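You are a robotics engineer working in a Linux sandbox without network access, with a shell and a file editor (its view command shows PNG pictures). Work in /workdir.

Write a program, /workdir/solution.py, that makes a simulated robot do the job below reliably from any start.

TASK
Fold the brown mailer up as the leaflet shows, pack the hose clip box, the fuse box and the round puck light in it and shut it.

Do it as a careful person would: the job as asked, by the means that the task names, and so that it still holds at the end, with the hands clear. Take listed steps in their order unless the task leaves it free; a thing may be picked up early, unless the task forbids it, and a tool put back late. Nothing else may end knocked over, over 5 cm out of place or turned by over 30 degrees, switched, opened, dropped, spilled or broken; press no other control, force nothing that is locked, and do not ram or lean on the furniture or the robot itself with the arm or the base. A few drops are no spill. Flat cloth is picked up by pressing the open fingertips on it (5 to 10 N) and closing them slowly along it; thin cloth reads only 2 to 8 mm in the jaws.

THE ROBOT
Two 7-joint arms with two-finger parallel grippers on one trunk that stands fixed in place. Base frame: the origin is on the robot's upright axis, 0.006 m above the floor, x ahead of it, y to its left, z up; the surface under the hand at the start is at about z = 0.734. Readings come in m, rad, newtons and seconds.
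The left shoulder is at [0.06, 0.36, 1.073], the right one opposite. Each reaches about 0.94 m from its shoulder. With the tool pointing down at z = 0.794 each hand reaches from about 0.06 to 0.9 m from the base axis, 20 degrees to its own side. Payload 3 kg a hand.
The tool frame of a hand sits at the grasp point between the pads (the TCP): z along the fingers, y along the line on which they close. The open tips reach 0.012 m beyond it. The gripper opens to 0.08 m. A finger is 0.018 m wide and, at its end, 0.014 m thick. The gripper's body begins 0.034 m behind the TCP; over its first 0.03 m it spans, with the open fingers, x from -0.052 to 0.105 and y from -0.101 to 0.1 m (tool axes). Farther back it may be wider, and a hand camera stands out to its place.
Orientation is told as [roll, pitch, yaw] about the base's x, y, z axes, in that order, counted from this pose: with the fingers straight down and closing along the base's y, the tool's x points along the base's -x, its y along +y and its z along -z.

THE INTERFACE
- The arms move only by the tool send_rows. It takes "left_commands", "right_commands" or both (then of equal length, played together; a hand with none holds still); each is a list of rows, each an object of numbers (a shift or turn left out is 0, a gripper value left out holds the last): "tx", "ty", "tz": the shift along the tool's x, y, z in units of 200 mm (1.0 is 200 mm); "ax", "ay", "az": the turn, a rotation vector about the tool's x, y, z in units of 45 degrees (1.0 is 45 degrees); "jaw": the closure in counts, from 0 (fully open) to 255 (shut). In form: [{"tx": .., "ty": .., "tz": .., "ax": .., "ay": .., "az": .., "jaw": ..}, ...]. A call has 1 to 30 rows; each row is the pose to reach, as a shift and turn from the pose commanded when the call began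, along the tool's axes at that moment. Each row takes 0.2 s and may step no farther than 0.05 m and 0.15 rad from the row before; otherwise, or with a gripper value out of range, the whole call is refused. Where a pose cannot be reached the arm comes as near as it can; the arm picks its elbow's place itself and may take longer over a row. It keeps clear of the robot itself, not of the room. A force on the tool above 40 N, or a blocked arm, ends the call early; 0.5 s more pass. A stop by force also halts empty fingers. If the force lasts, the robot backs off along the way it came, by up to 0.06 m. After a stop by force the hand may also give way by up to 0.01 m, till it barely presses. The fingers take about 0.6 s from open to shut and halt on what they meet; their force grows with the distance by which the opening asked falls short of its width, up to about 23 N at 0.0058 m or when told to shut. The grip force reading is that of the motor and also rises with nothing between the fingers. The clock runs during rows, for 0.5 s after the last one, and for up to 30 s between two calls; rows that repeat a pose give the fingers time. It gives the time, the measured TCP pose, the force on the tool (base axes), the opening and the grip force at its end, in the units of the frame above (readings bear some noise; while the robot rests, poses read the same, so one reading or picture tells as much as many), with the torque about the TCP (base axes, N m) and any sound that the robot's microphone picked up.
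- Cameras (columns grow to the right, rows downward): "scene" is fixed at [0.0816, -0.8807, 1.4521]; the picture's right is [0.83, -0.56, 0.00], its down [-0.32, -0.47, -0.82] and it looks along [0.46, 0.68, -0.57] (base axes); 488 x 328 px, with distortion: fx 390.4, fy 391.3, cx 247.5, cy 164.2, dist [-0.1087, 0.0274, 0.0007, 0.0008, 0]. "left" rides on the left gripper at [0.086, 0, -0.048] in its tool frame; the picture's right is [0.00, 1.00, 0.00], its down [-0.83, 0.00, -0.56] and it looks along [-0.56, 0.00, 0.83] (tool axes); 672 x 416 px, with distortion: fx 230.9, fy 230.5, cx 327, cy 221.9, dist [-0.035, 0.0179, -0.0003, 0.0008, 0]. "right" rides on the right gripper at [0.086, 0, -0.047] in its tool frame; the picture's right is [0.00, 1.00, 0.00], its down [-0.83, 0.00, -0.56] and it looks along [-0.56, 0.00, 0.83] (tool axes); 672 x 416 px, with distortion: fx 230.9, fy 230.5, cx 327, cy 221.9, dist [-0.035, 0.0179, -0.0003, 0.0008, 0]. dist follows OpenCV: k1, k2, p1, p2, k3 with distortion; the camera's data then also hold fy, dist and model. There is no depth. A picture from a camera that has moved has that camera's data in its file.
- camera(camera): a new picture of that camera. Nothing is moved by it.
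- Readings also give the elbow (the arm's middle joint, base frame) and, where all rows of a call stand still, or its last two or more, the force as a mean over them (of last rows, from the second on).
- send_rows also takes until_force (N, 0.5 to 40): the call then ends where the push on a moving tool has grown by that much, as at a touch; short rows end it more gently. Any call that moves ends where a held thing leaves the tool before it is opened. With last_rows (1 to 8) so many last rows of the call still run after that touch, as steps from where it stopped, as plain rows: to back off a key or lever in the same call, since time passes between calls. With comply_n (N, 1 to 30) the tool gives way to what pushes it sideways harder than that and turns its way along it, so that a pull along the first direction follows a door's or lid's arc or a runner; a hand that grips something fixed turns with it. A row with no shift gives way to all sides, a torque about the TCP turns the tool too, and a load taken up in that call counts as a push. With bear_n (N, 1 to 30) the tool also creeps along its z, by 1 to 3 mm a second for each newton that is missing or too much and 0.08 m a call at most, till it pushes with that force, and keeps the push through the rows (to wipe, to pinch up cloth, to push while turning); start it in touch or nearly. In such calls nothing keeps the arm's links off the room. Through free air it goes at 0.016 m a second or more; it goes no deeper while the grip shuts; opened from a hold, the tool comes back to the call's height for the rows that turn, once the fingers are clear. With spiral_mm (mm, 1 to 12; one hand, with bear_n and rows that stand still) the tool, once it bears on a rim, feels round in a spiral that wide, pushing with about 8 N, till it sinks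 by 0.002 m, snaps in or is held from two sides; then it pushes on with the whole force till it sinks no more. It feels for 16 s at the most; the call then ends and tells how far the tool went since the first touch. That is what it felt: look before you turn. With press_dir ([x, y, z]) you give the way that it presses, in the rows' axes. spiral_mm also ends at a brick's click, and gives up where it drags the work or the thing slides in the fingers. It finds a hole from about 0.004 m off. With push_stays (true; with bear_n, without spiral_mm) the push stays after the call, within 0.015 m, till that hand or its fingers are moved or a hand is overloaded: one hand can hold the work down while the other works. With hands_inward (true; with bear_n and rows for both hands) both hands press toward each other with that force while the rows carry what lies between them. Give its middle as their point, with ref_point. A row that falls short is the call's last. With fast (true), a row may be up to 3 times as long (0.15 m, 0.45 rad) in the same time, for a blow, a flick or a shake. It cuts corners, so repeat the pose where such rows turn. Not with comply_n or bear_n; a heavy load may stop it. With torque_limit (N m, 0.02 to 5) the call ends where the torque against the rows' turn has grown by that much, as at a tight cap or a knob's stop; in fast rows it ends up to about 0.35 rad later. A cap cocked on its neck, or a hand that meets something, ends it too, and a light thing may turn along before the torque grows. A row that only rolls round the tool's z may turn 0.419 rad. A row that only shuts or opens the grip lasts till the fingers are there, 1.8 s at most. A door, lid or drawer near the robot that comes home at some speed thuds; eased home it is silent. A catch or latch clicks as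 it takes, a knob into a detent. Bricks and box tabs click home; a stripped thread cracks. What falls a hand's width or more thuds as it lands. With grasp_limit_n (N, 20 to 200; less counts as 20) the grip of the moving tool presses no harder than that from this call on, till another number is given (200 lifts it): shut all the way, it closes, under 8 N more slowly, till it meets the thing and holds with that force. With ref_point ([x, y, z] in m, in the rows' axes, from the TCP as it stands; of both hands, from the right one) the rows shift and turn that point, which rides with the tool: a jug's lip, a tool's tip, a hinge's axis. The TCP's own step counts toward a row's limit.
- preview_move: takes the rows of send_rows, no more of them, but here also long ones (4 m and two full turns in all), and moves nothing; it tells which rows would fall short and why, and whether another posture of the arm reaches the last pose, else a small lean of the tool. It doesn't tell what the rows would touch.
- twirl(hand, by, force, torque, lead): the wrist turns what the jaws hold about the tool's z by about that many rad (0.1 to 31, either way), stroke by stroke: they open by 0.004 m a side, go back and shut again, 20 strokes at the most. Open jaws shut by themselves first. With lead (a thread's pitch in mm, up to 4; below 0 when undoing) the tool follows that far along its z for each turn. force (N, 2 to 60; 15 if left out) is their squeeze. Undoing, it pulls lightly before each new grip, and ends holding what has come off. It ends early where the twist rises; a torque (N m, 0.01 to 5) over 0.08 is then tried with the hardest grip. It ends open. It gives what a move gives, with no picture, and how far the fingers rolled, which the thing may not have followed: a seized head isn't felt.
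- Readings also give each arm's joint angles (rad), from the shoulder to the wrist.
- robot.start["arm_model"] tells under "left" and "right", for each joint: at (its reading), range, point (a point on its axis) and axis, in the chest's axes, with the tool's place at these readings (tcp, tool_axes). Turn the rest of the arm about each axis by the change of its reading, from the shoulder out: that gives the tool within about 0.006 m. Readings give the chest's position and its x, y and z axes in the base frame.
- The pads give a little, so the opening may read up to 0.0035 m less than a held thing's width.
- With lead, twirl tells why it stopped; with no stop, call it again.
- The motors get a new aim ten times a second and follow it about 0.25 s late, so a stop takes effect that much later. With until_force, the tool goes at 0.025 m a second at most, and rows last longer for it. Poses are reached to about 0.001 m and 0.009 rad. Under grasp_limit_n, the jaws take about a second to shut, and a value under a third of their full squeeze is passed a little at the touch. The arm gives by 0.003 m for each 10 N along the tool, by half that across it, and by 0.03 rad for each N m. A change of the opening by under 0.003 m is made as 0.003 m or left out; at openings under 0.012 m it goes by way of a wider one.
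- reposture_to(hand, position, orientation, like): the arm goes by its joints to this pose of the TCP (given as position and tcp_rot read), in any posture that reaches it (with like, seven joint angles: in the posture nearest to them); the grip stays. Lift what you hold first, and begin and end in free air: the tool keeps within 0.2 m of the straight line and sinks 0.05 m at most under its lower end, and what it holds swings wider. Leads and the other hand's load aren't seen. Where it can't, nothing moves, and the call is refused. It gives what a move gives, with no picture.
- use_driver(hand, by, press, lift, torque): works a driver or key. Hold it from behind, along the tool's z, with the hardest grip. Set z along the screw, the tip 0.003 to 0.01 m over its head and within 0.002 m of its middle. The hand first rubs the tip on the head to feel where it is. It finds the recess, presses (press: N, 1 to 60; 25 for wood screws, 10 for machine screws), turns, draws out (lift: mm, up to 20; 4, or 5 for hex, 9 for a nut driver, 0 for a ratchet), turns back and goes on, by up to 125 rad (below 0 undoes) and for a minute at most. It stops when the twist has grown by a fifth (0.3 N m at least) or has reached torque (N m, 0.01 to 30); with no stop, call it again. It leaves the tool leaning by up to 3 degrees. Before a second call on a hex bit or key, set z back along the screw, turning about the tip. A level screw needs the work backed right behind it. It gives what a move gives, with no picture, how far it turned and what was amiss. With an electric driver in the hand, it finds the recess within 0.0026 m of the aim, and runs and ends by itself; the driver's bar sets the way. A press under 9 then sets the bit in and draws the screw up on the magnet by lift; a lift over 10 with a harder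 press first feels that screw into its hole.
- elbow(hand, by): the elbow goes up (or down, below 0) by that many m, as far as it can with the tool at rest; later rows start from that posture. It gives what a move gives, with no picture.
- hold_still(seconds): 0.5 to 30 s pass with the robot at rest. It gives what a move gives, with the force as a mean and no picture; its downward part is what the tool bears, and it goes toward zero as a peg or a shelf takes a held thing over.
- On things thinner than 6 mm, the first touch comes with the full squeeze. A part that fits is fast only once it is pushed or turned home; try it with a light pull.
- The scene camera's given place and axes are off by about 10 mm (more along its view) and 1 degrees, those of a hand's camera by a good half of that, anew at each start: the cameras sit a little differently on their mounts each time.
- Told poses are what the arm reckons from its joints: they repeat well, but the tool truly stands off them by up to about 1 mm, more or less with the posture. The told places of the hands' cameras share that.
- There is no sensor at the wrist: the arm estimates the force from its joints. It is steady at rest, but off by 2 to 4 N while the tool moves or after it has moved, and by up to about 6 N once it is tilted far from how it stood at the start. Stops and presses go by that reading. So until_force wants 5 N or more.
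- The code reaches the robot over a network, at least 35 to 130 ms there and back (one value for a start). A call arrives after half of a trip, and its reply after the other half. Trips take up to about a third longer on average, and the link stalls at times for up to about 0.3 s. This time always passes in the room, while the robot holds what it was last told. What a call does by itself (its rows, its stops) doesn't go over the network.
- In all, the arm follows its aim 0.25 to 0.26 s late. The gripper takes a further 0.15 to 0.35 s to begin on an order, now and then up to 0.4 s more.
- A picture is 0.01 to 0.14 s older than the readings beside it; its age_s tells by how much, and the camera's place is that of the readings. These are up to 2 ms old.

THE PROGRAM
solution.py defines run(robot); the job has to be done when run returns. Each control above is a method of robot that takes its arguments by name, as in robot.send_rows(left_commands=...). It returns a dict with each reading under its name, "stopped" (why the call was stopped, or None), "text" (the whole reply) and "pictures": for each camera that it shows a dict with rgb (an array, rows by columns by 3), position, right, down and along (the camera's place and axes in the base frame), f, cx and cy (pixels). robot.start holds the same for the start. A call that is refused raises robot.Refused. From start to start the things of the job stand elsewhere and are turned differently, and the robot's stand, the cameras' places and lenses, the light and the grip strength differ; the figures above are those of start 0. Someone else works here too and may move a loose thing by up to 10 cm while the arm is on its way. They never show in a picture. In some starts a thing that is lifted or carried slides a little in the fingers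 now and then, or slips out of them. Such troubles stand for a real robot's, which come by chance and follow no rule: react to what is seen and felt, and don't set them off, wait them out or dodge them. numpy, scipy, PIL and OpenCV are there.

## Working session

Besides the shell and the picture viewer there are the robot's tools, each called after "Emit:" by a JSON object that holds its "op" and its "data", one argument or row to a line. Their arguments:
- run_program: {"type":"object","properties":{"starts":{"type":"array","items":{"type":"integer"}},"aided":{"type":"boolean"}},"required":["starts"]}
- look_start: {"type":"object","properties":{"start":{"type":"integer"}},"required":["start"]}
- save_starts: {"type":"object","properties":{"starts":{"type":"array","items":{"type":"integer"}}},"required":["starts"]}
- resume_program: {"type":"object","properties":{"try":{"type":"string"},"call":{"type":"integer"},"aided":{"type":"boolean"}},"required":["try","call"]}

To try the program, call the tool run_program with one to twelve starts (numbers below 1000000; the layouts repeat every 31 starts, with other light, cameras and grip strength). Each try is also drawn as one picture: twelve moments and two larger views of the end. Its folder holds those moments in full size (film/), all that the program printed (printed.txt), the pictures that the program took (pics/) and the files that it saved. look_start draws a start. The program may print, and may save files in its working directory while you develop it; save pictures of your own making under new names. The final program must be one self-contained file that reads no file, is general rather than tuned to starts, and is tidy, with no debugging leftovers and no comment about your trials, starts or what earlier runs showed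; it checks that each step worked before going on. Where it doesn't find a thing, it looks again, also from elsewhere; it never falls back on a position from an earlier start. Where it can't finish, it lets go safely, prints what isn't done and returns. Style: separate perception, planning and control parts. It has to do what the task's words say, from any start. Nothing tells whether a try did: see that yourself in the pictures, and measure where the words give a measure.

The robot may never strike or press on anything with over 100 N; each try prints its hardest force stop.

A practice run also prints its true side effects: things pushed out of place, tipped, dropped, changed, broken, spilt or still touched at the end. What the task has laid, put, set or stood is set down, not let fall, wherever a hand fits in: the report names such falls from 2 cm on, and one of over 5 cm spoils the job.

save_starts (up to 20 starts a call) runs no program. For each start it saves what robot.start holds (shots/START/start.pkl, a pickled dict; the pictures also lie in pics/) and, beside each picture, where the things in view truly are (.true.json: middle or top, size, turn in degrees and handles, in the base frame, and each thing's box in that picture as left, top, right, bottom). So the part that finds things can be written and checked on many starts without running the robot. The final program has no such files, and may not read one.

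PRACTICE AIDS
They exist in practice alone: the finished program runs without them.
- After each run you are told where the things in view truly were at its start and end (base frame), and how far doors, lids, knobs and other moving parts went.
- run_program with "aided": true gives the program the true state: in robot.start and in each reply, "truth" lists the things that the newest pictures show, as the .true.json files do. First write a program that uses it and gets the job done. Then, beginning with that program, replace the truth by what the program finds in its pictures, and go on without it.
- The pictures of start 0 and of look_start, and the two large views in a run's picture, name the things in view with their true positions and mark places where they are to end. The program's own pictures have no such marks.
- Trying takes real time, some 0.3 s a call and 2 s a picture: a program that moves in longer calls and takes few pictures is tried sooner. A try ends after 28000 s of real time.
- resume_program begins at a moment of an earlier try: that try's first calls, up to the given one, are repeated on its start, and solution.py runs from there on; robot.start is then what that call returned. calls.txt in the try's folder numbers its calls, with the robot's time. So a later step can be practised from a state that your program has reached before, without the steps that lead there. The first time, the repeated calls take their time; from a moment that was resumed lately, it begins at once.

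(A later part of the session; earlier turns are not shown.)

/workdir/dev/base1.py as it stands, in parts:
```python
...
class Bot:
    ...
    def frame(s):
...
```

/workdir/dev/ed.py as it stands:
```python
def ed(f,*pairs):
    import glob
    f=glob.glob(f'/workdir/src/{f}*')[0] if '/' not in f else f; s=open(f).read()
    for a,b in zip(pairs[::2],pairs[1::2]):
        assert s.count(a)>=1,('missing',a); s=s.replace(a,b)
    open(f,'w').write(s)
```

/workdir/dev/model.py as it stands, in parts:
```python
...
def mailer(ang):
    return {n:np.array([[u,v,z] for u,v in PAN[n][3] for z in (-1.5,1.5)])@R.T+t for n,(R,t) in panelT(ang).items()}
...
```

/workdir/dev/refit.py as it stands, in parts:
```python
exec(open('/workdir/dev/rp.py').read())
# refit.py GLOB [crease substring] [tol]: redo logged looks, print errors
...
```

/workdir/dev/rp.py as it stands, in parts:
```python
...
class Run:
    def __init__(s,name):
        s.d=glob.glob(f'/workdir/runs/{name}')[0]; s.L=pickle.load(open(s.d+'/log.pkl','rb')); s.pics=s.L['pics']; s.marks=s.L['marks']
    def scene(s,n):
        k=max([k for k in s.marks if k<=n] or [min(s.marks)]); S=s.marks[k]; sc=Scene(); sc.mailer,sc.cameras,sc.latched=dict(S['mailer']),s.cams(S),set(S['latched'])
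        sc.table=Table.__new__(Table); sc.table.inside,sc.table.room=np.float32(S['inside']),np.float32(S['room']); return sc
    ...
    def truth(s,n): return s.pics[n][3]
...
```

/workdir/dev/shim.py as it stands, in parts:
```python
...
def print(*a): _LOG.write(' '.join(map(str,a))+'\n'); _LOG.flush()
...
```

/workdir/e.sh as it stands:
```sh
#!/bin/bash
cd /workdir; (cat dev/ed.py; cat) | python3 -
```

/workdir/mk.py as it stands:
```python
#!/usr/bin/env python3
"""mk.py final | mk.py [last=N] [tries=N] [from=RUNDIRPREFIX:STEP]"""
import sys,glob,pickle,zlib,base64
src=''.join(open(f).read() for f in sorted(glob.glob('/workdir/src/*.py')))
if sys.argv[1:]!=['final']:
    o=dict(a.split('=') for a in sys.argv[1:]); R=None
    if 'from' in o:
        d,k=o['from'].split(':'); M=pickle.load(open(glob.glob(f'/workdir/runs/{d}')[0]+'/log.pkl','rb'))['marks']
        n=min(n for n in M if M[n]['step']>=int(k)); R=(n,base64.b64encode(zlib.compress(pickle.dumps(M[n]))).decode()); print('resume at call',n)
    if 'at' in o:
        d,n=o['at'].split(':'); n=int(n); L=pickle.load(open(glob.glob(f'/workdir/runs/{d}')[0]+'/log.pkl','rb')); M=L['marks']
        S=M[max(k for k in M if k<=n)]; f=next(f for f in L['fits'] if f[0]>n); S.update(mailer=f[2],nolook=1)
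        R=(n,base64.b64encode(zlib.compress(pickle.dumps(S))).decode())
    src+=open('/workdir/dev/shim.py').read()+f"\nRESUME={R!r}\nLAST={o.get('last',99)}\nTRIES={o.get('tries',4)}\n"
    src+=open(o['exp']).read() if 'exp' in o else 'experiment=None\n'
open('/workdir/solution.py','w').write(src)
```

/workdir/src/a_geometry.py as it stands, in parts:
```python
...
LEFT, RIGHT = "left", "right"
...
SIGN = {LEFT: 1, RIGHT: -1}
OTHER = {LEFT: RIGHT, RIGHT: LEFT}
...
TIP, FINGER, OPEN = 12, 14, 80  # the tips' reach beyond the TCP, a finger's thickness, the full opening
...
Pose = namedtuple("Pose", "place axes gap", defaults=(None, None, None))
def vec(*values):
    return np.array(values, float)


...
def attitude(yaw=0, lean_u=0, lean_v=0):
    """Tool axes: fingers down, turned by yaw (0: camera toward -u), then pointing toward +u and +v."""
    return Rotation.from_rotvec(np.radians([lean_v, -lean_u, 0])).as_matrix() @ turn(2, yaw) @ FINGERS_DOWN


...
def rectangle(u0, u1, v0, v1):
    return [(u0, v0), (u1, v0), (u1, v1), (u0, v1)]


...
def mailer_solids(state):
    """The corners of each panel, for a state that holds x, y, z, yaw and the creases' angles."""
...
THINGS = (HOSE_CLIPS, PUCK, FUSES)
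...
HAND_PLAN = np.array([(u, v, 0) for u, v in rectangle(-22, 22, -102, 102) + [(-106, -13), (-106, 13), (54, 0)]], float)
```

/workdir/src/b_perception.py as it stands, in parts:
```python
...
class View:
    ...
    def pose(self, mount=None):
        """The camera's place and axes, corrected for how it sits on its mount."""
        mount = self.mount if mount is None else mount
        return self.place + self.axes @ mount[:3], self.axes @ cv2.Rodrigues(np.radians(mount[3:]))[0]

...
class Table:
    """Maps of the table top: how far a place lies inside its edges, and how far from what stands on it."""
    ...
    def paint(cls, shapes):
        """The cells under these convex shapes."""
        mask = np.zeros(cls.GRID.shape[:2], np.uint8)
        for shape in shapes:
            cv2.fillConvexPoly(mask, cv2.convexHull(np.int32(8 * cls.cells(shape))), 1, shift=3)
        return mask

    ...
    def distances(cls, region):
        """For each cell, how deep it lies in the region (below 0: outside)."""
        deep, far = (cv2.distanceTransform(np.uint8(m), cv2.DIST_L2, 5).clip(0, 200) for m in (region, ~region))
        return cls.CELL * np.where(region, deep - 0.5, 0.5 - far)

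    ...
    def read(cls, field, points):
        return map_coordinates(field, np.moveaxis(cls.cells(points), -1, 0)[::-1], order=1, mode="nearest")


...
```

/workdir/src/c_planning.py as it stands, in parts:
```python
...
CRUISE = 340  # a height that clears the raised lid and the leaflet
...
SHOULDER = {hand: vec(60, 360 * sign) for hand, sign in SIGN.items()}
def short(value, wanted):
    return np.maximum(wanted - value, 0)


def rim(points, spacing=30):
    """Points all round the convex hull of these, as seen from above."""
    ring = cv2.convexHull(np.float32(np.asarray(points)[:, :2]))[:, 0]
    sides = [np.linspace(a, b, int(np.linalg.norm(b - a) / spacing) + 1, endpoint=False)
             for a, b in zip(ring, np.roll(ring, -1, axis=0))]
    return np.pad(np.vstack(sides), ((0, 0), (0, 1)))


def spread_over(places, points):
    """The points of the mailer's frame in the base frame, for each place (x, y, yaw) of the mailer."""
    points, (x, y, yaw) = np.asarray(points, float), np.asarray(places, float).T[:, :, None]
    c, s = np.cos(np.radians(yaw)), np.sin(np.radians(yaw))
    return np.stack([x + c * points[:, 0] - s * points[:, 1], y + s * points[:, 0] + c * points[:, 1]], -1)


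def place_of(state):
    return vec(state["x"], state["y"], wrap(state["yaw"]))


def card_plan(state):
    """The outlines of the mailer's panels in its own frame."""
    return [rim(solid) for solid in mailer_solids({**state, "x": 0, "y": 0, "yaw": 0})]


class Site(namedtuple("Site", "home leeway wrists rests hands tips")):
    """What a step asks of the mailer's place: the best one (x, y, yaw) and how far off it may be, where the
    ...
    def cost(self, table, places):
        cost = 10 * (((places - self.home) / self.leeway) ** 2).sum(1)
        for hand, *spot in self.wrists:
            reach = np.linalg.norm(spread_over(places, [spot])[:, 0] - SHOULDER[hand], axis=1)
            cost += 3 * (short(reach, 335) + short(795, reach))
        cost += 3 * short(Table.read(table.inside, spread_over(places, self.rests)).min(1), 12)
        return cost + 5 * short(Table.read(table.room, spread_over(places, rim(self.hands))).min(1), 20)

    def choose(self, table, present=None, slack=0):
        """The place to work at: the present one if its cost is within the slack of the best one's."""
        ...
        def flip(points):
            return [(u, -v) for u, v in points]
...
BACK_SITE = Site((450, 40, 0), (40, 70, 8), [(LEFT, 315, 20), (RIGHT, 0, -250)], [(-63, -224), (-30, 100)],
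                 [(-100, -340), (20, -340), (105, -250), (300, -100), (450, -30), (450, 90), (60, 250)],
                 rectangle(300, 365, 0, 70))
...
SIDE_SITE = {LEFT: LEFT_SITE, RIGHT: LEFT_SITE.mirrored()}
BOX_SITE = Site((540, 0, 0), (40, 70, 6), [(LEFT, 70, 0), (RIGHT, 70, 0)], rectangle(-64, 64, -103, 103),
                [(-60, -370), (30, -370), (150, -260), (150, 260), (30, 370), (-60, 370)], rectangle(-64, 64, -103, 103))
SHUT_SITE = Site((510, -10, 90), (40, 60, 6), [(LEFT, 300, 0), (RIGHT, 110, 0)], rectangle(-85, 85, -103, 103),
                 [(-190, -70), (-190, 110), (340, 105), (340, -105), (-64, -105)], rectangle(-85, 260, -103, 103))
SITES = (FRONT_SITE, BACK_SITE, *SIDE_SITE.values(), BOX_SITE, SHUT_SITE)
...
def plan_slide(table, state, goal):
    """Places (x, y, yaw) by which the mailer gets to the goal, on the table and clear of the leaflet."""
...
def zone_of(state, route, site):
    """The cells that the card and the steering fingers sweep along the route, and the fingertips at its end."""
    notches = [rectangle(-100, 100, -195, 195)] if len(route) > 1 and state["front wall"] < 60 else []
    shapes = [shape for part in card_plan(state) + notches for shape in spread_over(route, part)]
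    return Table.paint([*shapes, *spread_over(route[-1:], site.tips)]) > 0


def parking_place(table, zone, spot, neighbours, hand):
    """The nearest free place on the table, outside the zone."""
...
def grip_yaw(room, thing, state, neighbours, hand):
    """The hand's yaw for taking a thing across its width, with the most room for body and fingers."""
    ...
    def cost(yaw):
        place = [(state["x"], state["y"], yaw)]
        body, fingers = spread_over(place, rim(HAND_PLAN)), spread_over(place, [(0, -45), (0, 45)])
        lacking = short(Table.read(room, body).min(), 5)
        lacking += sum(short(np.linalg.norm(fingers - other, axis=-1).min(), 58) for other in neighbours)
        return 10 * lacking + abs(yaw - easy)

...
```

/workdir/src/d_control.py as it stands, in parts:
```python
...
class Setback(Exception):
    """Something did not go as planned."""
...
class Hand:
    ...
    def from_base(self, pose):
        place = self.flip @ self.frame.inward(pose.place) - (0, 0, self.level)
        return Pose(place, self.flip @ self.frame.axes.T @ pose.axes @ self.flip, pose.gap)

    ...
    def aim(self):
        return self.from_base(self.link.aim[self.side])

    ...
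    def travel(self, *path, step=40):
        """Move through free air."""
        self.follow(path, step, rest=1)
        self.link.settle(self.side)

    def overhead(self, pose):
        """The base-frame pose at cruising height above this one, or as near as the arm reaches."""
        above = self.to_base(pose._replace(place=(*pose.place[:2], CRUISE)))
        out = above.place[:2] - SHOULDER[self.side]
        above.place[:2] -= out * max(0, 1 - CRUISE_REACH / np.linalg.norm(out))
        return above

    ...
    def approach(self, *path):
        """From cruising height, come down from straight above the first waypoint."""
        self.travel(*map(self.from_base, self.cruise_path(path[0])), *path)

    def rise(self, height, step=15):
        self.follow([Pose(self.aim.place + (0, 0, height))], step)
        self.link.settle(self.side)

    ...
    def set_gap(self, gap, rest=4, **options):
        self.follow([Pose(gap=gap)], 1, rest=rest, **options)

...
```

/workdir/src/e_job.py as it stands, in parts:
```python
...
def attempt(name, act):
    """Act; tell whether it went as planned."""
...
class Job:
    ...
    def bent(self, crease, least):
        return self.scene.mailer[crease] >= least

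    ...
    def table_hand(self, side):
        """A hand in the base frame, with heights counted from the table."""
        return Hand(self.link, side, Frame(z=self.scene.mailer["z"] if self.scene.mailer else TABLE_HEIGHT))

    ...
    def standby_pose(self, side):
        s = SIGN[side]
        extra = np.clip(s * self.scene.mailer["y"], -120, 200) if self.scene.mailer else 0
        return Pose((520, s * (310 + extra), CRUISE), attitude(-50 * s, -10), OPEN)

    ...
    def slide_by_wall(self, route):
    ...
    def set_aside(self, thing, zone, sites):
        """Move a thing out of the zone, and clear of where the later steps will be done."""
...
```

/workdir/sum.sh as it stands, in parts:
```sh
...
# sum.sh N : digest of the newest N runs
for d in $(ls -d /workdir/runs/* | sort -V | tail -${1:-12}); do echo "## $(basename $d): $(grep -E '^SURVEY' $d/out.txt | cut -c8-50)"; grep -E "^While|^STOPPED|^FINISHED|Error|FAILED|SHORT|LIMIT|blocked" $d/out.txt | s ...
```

```bash
cd /workdir && cat dev/dry2.py | head -60; ls exp dev; for d in 071_start312 071_start325 071_start315; do grep -A12 "== 14" runs/$d/out.txt | cut -c1-250; done
```

```text
"""kinematic dry run of stages: dry2.py STEP x,y,yaw ..."""
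import sys,glob,json,pickle; sys.path.insert(0,'/workdir/dev')
import model as K, numpy as np, math
from scipy.spatial.transform import Rotation as Rot
G={}; exec(compile(''.join(open(f).read() for f in sorted(glob.glob('/workdir/src/*.py'))),'sol','exec'),G); globals().update({k:v for k,v in G.items() if not k.startswith('__')})
G['seat_in_hand']=lambda *a:None
N={'L':'left','R':'right'}
class Mock:
    class Refused(Exception): pass
    def __init__(s):
        s.P={h:(vec(500,280*g,1080),attitude(0,-20)) for h,g in (('L',1),('R',-1))}; s.q={h:K.ik(h,*s.P[h])[0] for h in 'LR'}; s.g={h:80 for h in 'LR'}; s.W={}; s.start=s.reply(); s.n=0; s.floor=740; s.shut=2.9
    def reply(s,stop=None):
        r={'stopped':stop,'text':'','heard':'click'}
        for h,n in N.items(): r.update({n+'_position':list(s.P[h][0]/1000),n+'_tcp_rot':list(Rot.from_matrix(s.P[h][1]@K.R0).as_euler('xyz')),n+'_finger_gap':(s.g[h] or s.shut)/1000,n+'_joint angles':list(s.q[h]),n+'_wrist_force':[0,0,0]})
        return r
    def send_rows(s,**kw):
        s.n+=1; rows={h:kw[N[h]+'_commands'] for h in 'LR' if N[h]+'_commands' in kw}; P0=dict(s.P); stop=None; f=sys._getframe(1)
        while not isinstance(f.f_locals.get('self'),Job): f=f.f_back
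        tag=f'{f.f_code.co_name}+{f.f_lineno-f.f_code.co_firstlineno}'
        def warn(k,v,txt):
            if k not in s.W or v<s.W[k][0]: s.W[k]=(v,txt+'@'+tag)
        n=len(next(iter(rows.values()))); last=None
        for i in range(n):
            for h,rr in rows.items():
                r=rr[i]; p,R=P0[h]; old=s.P[h]
                s.P[h]=(p+R@vec(r['tx'],r['ty'],r['tz'])*200,R@Rot.from_rotvec(vec(r['ax'],r['ay'],r['az'])*math.pi/4).as_matrix())
                if 'jaw' in r: s.g[h]=80*(1-r['jaw']/255)
                lo=min((P[:,2].min()-s.floor,k) for k,P in K.hand(*s.P[h],s.g[h]).items())
                if 'until_force' in kw and lo[0]<0: stop='as was asked'; s.P[h]=(s.P[h][0]-[0,0,lo[0]],s.P[h][1])
                elif lo[0]<(-1 if lo[1][:3]=='tip' else 22 if lo[1][:3]!='fin' else 0): warn('table'+h,lo[0],f'{h}{lo[1]} z={lo[0]:.0f}')
            key=np.r_[[np.r_[s.P[h][0],200*s.P[h][1].ravel()] for h in 'LR']]
            if last is None or np.abs(key-last).max()>15 or i==n-1 or stop:
                last=key
                for h in rows:
                    s.q[h],e=K.ik(h,*s.P[h],s.q[h],None); m=np.minimum(s.q[h]-K.LIM[:,0],K.LIM[:,1]-s.q[h])
                    if e>0.004: warn('ik'+h,-e,f'{h} IK {e:.3f} j{m.argmin()+1}')
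                    elif m.min()<0.06: warn('lim'+h,m.min(),f'{h} lim j{m.argmin()+1}')
                if np.linalg.norm(s.P['L'][0]-s.P['R'][0])<450:
                    g=K.armgap(s.q['L'],s.q['R'])[0]
                    if g[0]<35: warn('arm',g[0],f'arms {g[0]:.0f} {g[1]}-{g[2]}')
                    for a,b,d in K.near(K.hand(*s.P['L'],s.g['L']),K.hand(*s.P['R'],s.g['R']),12): warn('hand',d,f'hands {d} L{a}-R{b}')
            if stop: break
        return s.reply(stop)
    def hold_still(s,seconds): return s.reply()
    def reposture_to(s,hand,position,orientation,like):
        h=hand[0].upper(); s.q[h],e=K.ik(h,*s.P[h],like,None); return s.reply()
def trial(k,x,y,yaw,to=None):
    R=Mock(); job=Job(R); sc=job.scene; sc.mailer={**dict.fromkeys(PANELS,0.),'x':x,'y':y,'yaw':yaw,'z':740}; steps=job.steps()
    for st in steps[:k]: sc.mailer.update(st.creases)
    if k>5: sc.latched.add(LEFT)
    job.view=lambda side:None; sc.locate_mailer=lambda *a,**k:True
    TH={HOSE_CLIPS:(480,-400,30),PUCK:(560,500,0),FUSES:(700,400,80)}
    sc.locate_thing=lambda t,*a:dict(zip(('x','y','yaw','z','oversize'),(*TH[t],740,0)))
    sc.table=Table.__new__(Table); sc.table.inside=sc.table.room=np.full(Table.GRID.shape[:2],300.)
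    if 'pack' in steps[k].name: R.shut=[t for t in THINGS if t.name in steps[k].name][0].width
    job.look(); job.stand_by()
    if to: (job.slide_flat if k==0 else job.slide_by_wall)(plan_slide(sc.table,sc.mailer,vec(*to)))
    else: steps[k].act()
    job.look(); print(k,steps[k].name[:22],(x,y,yaw),to or '',R.n,'; '.join(v[1] for v in R.W.values()),flush=True)
if __name__=='__main__':
dev:
ang.py
base0.py
base1.py
det.py
dry.py
dry2.py
ed.py
gaps.py
geo.py
job.py
latch.py
layouts.py
model.py
mont.py
ortho.py
refit.py
rp.py
shim.py
skills.py
things.py

exp:
cage.py
ear.py
latch.py
slide.py
stick.py
swing.py
== 14 fold the tuck @501
[505] grip_card+1.approach L(-66 16 94.8) F(-2 -1 1) g49.6 |M -0 1 0 y0| lid=2
[506] grip_card+2.creep L(-66 25 54.6) F(1 -1 1) g49.6 |M -0 1 0 y0|
[507] grip_card+3.set_gap L(-66 25 54.7) F(1 -1 2) g2.9 |M -1 1 0 y0|
  [508] SEE1  [542.5  62.9  -1.4] |M 0 1 0 y0| 57/1.00
[509] grip_front_wall+5.follow L(-65 24 54.7) F(0 -1 1) g2.9 |M -0 -0 0 y0|
[510] slide_by_wall+7.play L(-56 -140 54.7) F(-1 1 -1) g2.9 |M -34 -75 0 y91|
[511] slide_by_wall+10.set_gap L(-56 -140 54.6) F(-0 1 -2) g44.9 |M -34 -75 0 y91|
[512] slide_by_wall+11.travel L(-56 -169 135.2) F(1 -0 -1) g44.9 |M -34 -75 0 y91| tuck=10
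[514] withdraw+12.travel L(-55 -168 249.8) F(-0 0 -0) g44.9 |M -34 -75 0 y91| left hand SHORT: row 5 (row 5: the arm would meet the other arm; short by 0.009 m and 0.0 rad)
While withdrawing: a hand fell short of its aim
[515] withdraw+10.rise L(-55 -169 249.6) F(-0 0 -0) g44.9 |M -34 -75 0 y91| left hand SHORT: row 1 (row 1: the arm would meet the other arm; short by 0.006 m and 0.0 rad)
[516] withdraw+12.travel L(-55 -169 249.6) F(-0 0 -0) g44.9 |M -34 -75 0 y91| left hand SHORT: row 2 (row 2: the arm would meet the other arm; short by 0.023 m and 0.0 rad)
== 14 fold the tuck @485
[489] grip_card+1.approach L(-67 15 96.1) F(-1 0 1) g50.0 |M -1 -0 -1 y0| lid=3
[490] grip_card+2.creep L(-64 25 53.3) F(-1 0 2) g50.0 |M -1 -0 -1 y0|
[491] grip_card+3.set_gap L(-65 25 53.4) F(-1 -0 2) g3.0 |M 0 -0 -1 y0|
  [492] SEE1  [539.6  86.7  -3.5] |M -1 0 -1 y0| 57/1.00
[493] grip_front_wall+5.follow L(-65 25 53.5) F(-2 -1 1) g3.0 |M 0 -0 -1 y0|
[494] slide_by_wall+7.play L(-52 -152 53.5) F(-1 0 0) g3.0 |M -20 -91 -1 y84|
[495] slide_by_wall+7.play L(-45 -165 53.5) F(-0 2 -0) g3.0 |M -22 -99 0 y93|
[496] slide_by_wall+10.set_gap L(-44 -165 53.6) F(-1 1 -0) g44.6 |M -22 -100 -1 y93|
[497] slide_by_wall+11.travel L(-42 -195 133.7) F(-1 1 -0) g44.6 |M -22 -100 -1 y93| tuck=10
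[498] withdraw+10.rise L(-42 -195 133.7) F(-0 1 -0) g44.6 |M -22 -100 -1 y93| left hand SHORT: row 1 (row 1: the arm would meet the other arm; short by 0.006 m and 0.0 rad)
[499] withdraw+12.travel L(-42 -195 133.7) F(-1 1 -0) g44.6 |M -22 -100 -1 y93| left hand SHORT: row 1 (row 1: the arm would meet the other arm; short by 0.016 m and 0.0 rad)
While withdrawing: a hand fell short of its aim
== 14 fold the tuck @496
[500] grip_card+1.approach L(-67 16 95.5) F(-0 1 1) g50.0 |M -1 0 -0 y-0| lid=4
[501] grip_card+2.creep L(-65 25 54.4) F(0 -0 1) g50.0 |M -1 0 -0 y-0|
[502] grip_card+3.set_gap L(-65 25 54.5) F(-0 -0 1) g2.9 |M -1 0 -0 y-0|
  [503] SEE1  [516.9  46.2  -2.9] |M -1 -0 -0 y-0| 70/1.00
[504] grip_front_wall+5.follow L(-65 26 54.6) F(-1 -1 2) g2.9 |M -1 1 -0 y-0|
[505] slide_by_wall+7.play L(-26 -121 54.0) F(-1 0 -0) g2.9 |M -4 -56 -0 y93| Lt=88 Rt=88
[506] slide_by_wall+10.set_gap L(-26 -121 54.1) F(-1 0 -1) g44.7 |M -4 -56 -0 y93|
[507] slide_by_wall+11.travel L(-25 -151 134.3) F(-2 -1 0) g44.7 |M -4 -56 -0 y93| tuck=9
[509] withdraw+12.travel L(-25 -151 268.0) F(-2 -1 -0) g44.7 |M -4 -56 -0 y93| left hand SHORT: row 6 (row 6: the arm would meet the other arm; short by 0.018 m and 0.0 rad)
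While withdrawing: a hand fell short of its aim
[510] withdraw+10.rise L(-26 -151 268.9) F(-3 -1 0) g44.7 |M -4 -56 -0 y93| left hand SHORT: row 1 (row 1: the arm would meet the other arm; short by 0.005 m and 0.0 rad)
[511] withdraw+12.travel L(-26 -151 268.8) F(-3 -1 0) g44.7 |M -4 -56 -0 y93| left hand SHORT: row 2 (row 2: the arm would meet the other arm; short by 0.024 m and 0.0 rad)
```

```bash
cd /workdir && ./e.sh <<'E'
ed('c','''def card_plan(state):
    """The outlines of the mailer's panels in its own frame."""
    return [rim(solid) for solid in mailer_solids({**state, "x": 0, "y": 0, "yaw": 0})]
''','''def card_plan(state, below=np.inf):
    """The outlines, in the mailer's own frame, of its panels that reach below that height."""
    solids = mailer_solids({**state, "x": 0, "y": 0, "z": 0, "yaw": 0})
    return [rim(solid) for solid in solids if solid[:, 2].min() < below]
''','home leeway wrists rests hands tips','home leeway wrists rests hands floor',
'''what must lie on the table, and the room for the hands and for their tips."""''',
'''what must lie on the table, the room for the hands, and where no loose thing may lie."""''',
'flip(self.tips)','flip(self.floor)',
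'''FRONT_SITE = Site(''','''# Within this outline a hand can't get at a loose thing once the walls and the lid stand.
BESIDE_WALLS = [(u, s * v) for u, v in ((-140, 150), (-64, 250), (150, 230), (190, 150)) for s in (1, -1)]
FRONT_SITE = Site(''',
'''                 rectangle(300, 365, 0, 70))''','''                 BESIDE_WALLS + [(250, -152), (319, -88), (365, 0), (365, 70), (250, 152)])''',
'''                 rectangle(-45, 90, 100, 350))''','''                 BESIDE_WALLS + [(-45, 350), (90, 350)])''',
'''(-60, 370)], rectangle(-64, 64, -103, 103))''','''(-60, 370)], BESIDE_WALLS)''',
'''SITES = (FRONT_SITE, BACK_SITE, *SIDE_SITE.values(), BOX_SITE, SHUT_SITE)''',
'''SITES = (FRONT_SITE, BACK_SITE, *SIDE_SITE.values(), BOX_SITE, SHUT_SITE)''',
'''    """The cells that the card and the steering fingers sweep along the route, and the fingertips at its end."""
''','''    """The cells that the card and the steering fingers sweep along the route, and that the site needs at its end."""
''','card_plan(state) + notches','card_plan(state, 30) + notches','site.tips)]) > 0\n','''site.floor)]) > 0


def zone_ahead(table, site):
    """The cells needed from this site on till all is packed."""
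    floors = [spread_over([later.choose(table)], later.floor)[0] for later in SITES[SITES.index(site):-1]]
    return Table.paint(floors) > 0
''','''def headroom(table, mailer):
    """A map of the distance from all that stands up: the leaflet and the raised panels."""
    raised = [solid for solid in mailer_solids(mailer) if solid[:, 2].max() > mailer["z"] + 40]
    return np.minimum(table.room, Table.distances(Table.paint(raised) == 0) - 10)
''','''def beside_card(mailer):
    """A map of the distance from the raised panels, less a margin."""
    raised = [solid for solid in mailer_solids(mailer) if solid[:, 2].max() > mailer["z"] + 40]
    return Table.distances(Table.paint(raised) == 0) - 10


def headroom(table, mailer):
    """A map of the distance from all that stands up: the leaflet and the raised panels."""
    return np.minimum(table.room, beside_card(mailer))


def retreat(table, mailer, spot):
    """A place for the mailer near its present one that leaves a hand room over the spot."""
    places = place_of(mailer) + list(itertools.product(range(-120, 121, 20), range(-160, 161, 20), [0]))
    gaps = np.linalg.norm(spread_over(places, np.vstack(card_plan(mailer))) - spot, axis=-1).min(1)
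    return places[(BOX_SITE.cost(table, places) + 3 * short(gaps, 130)).argmin()]
''')
ed('e','-120, 200) if self.scene.mailer','0, 200) if self.scene.mailer',
'''    def withdraw(self):''','''    def make_way(self, side):
        """Take an idle hand farther out than it stands by."""
        hand = self.table_hand(side)
        if hand.is_up():
            standby = self.standby_pose(side)
            hand.approach(standby._replace(place=vec(*standby.place) + (0, 110 * SIGN[side], 0)))

    def lift_away(self, hand):
        if 1.5 < hand.pose.gap < 20:
            hand.set_gap(45)
        hand.rise(12, 6)
        clear = Pose((*hand.aim.place[:2], max(150, hand.aim.place[2])))
        hand.travel(clear, hand.from_base(hand.overhead(hand.aim._replace(gap=None))), step=30)
        hand.approach(self.standby_pose(hand.side))

    def withdraw(self):''','''            try:
                if hand.pose.place[2] < CRUISE - 30:
                    if 1.5 < hand.pose.gap < 20:
                        hand.set_gap(45)
                    hand.rise(12, 6)
                    clear = Pose((*hand.aim.place[:2], max(150, hand.aim.place[2])))
                    hand.travel(clear, hand.from_base(hand.overhead(hand.aim._replace(gap=None))), step=30)
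                    hand.approach(self.standby_pose(hand.side))
            except Setback as setback:
                print(f"While withdrawing: {setback}")
''','''            if not hand.is_up() and not attempt("withdraw", partial(self.lift_away, hand)):
                attempt("make way", partial(self.make_way, OTHER[hand.side]))
''','''            clearance = Table.distances(~zone)
''','''            ahead = zone | zone_ahead(table, site)
            # While the blank lies flat, everything is within reach; so room is made then for the later steps too.
            clearance = Table.distances(~(zone if self.bent("front wall", 30) else ahead))
''','self.set_aside(in_the_way[0], zone, SITES[SITES.index(site):])','self.set_aside(in_the_way[0], ahead)',
'''        grip = hand.aim._replace(gap=None)
''','''        self.make_way(OTHER[side])
        grip = hand.aim._replace(gap=None)
''','''        hover = Pose((state["x"], state["y"], 120), attitude(yaw), OPEN)
''','''        hover = Pose((state["x"], state["y"], 120), attitude(yaw), OPEN)
        if Table.read(beside_card(mailer), spread_over([(*hover.place[:2], yaw)], rim(HAND_PLAN, 10))).min() < -5:
            self.slide_by_wall(plan_slide(table, mailer, retreat(table, mailer, hover.place[:2])))
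            raise Setback(f"the {thing.name} lay too close to the mailer")
''','''        hand = self.table_hand(LEFT if state["y"] > self.scene.mailer["y"] else RIGHT)
''','''        table, mailer = self.scene.table, self.scene.mailer
        hand = self.table_hand(LEFT if state["y"] > mailer["y"] else RIGHT)
''','grip_yaw(headroom(self.scene.table, self.scene.mailer), thing','grip_yaw(headroom(table, mailer), thing',
'''    def set_aside(self, thing, zone, sites):
        """Move a thing out of the zone, and clear of where the later steps will be done."""
''','''    def set_aside(self, thing, zone):
        """Move a thing out of the zone."""
''','''        for site in sites:
            zone = zone | zone_of(mailer, site.choose(table)[None], site)
''','')
ed('d','''    def follow(self, path, step, **options):''','''    def is_up(self):
        return self.pose.place[2] > CRUISE - 30

    def follow(self, path, step, **options):''')
E
cat > dev/park.py <<'E'
exec(open('/workdir/dev/rp.py').read())
import os
seen=set()
for d in sorted(glob.glob('/workdir/runs/*'))[::-1]:
    st=int(d.split('start')[1])
    if st%31 in seen or not os.path.exists(d+'/log.pkl'): continue
    try: r=Run(d[14:])
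    except Exception: continue
    if not r.pics or min(r.pics)>5 or not r.marks: continue
    seen.add(st%31); sc=r.scene(0); T,m=sc.table,sc.mailer; tr={}
    for n in sorted(r.pics)[:10]: tr.update(r.truth(n))
    th={t:dict(x=1000*tr[t.name]['centre'][0],y=1000*tr[t.name]['centre'][1],yaw=tr[t.name]['yaw'],z=m['z'],oversize=0) for t in THINGS}
    p=place_of(m); g=FRONT_SITE.choose(T,p,15); route=p[None] if g is p else plan_slide(T,m,g)
    z=zone_of(m,route,FRONT_SITE)|zone_ahead(T,FRONT_SITE); c=Table.distances(~z); o=f'{st%31} {p[:2].round()}'
    for t,s in th.items():
        if Table.read(c,rim(t.solids(s)[0],10)).min()<12:
            h=LEFT if s['y']>m['y'] else RIGHT; a=place_of(s)[:2]
            q=parking_place(T,z,a,[place_of(v)[:2] for k,v in th.items() if k!=t],h); s.update(x=q[0],y=q[1])
            o+=f' | {t.colour} {h[0]} {a.round()}>{q} c{Table.read(c,q[None])[0]:.0f} in{Table.read(T.inside,q[None])[0]:.0f} room{Table.read(T.room,q[None])[0]:.0f} r{np.linalg.norm(a-SHOULDER[h]):.0f},{np.linalg.norm(q-SHOULDER[h]):.0f}'
    print(o.replace('. ',' ').replace('.]',']'))
E
python3 dev/park.py | sort -n
```

```text
0 [379  10] | white l [561 322]>[560 430] c75 in244 room255 r502,505 | red l [691 170]>[780 250] c71 in245 room245 r659,728
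1 [535   5] | blue r [ 611 -310]>[ 540 -410] c75 in272 room124 r553,483 | white l [707 194]>[770 250] c71 in350 room300 r668,718
2 [537 -95] | white l [515 193]>[410 370] c75 in100 room264 r485,350 | red l [543 328]>[540 430] c75 in185 room185 r484,485
3 [608  48] | blue r [ 652 -318]>[ 710 -340] c71 in312 room132 r593,650 | white l [713 295]>[770 330] c71 in295 room295 r656,711 | red l [457 369]>[420 380] c71 in85 room300 r397,361
4 [509  -1] | white l [428 289]>[400 450] c75 in192 room300 r375,352 | red l [632 194]>[790 370] c71 in155 room155 r596,730
5 [427 -82] | white l [643 172]>[770 250] c71 in235 room235 r613,718 | red l [564 340]>[560 430] c75 in215 room275 r504,505
6 [423   1] | blue r [ 567 -311]>[ 560 -410] c75 in254 room122 r509,502 | white l [424 330]>[410 390] c75 in158 room300 r365,351 | red l [580 318]>[580 450] c75 in285 room300 r522,528
7 [452  47] | blue r [ 487 -320]>[ 410 -350] c71 in176 room300 r429,350 | white l [716 123]>[780 240] c73 in312 room300 r697,730
8 [459  25] | white l [598 283]>[600 460] c75 in158 room200 r543,549 | red l [518 345]>[540 560] c167 in70 room118 r458,520
9 [541 -21] | white l [377 320]>[410 370] c75 in116 room300 r320,350 | red l [675 321]>[720 350] c71 in308 room300 r616,660
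10 [600 112] | white l [396 326]>[410 400] c75 in210 room300 r338,352 | red l [557 319]>[560 430] c75 in296 room300 r499,505
11 [628  99] | blue r [ 576 -287]>[ 580 -430] c75 in275 room175 r521,525 | white l [472 363]>[460 420] c71 in65 room294 r412,404
12 [486 154] | blue r [ 647 -114]>[ 670 -310] c71 in210 room138 r636,612 | white l [606 400]>[600 470] c75 in320 room300 r547,551
14 [ 605 -193] | white l [508 146]>[760 270] c71 in242 room242 r496,706 | red l [643 134]>[710 380] c75 in146 room146 r625,650
15 [ 389 -156] | white l [580 322]>[580 430] c75 in165 room165 r521,525 | red l [478 230]>[410 390] c73 in102 room230 r438,351
16 [545  14] | white l [541 333]>[540 430] c75 in246 room300 r482,485
20 [457 -98] | white l [581 165]>[780 350] c71 in236 room236 r556,720 | red l [613 375]>[650 450] c71 in156 room156 r553,597
26 [629  40] | blue r [ 435 -203]>[ 430 -390] c75 in145 room284 r407,371 | white l [404 342]>[410 410] c75 in216 room300 r344,354 | red l [589 349]>[630 430] c71 in290 room290 r529,574
29 [389  10] | white l [382 369]>[380 520] c73 in135 room225 r322,358 | red l [654 252]>[780 430] c71 in175 room175 r604,723
```

```bash
cd /workdir
python3 dev/dry2.py 9,10,11 540,0,0; python3 dev/dry2.py 14 540,60,0,510,-50,90; ./mk.py tries=3
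```

```text
9 pack the hose clip box (540, 0, 0)  19 
10 pack the round puck li (540, 0, 0)  19 
11 pack the fuse box (540, 0, 0)  19 
14 fold the tuck (540, 60, 0) [510, -50, 90] 15 
```

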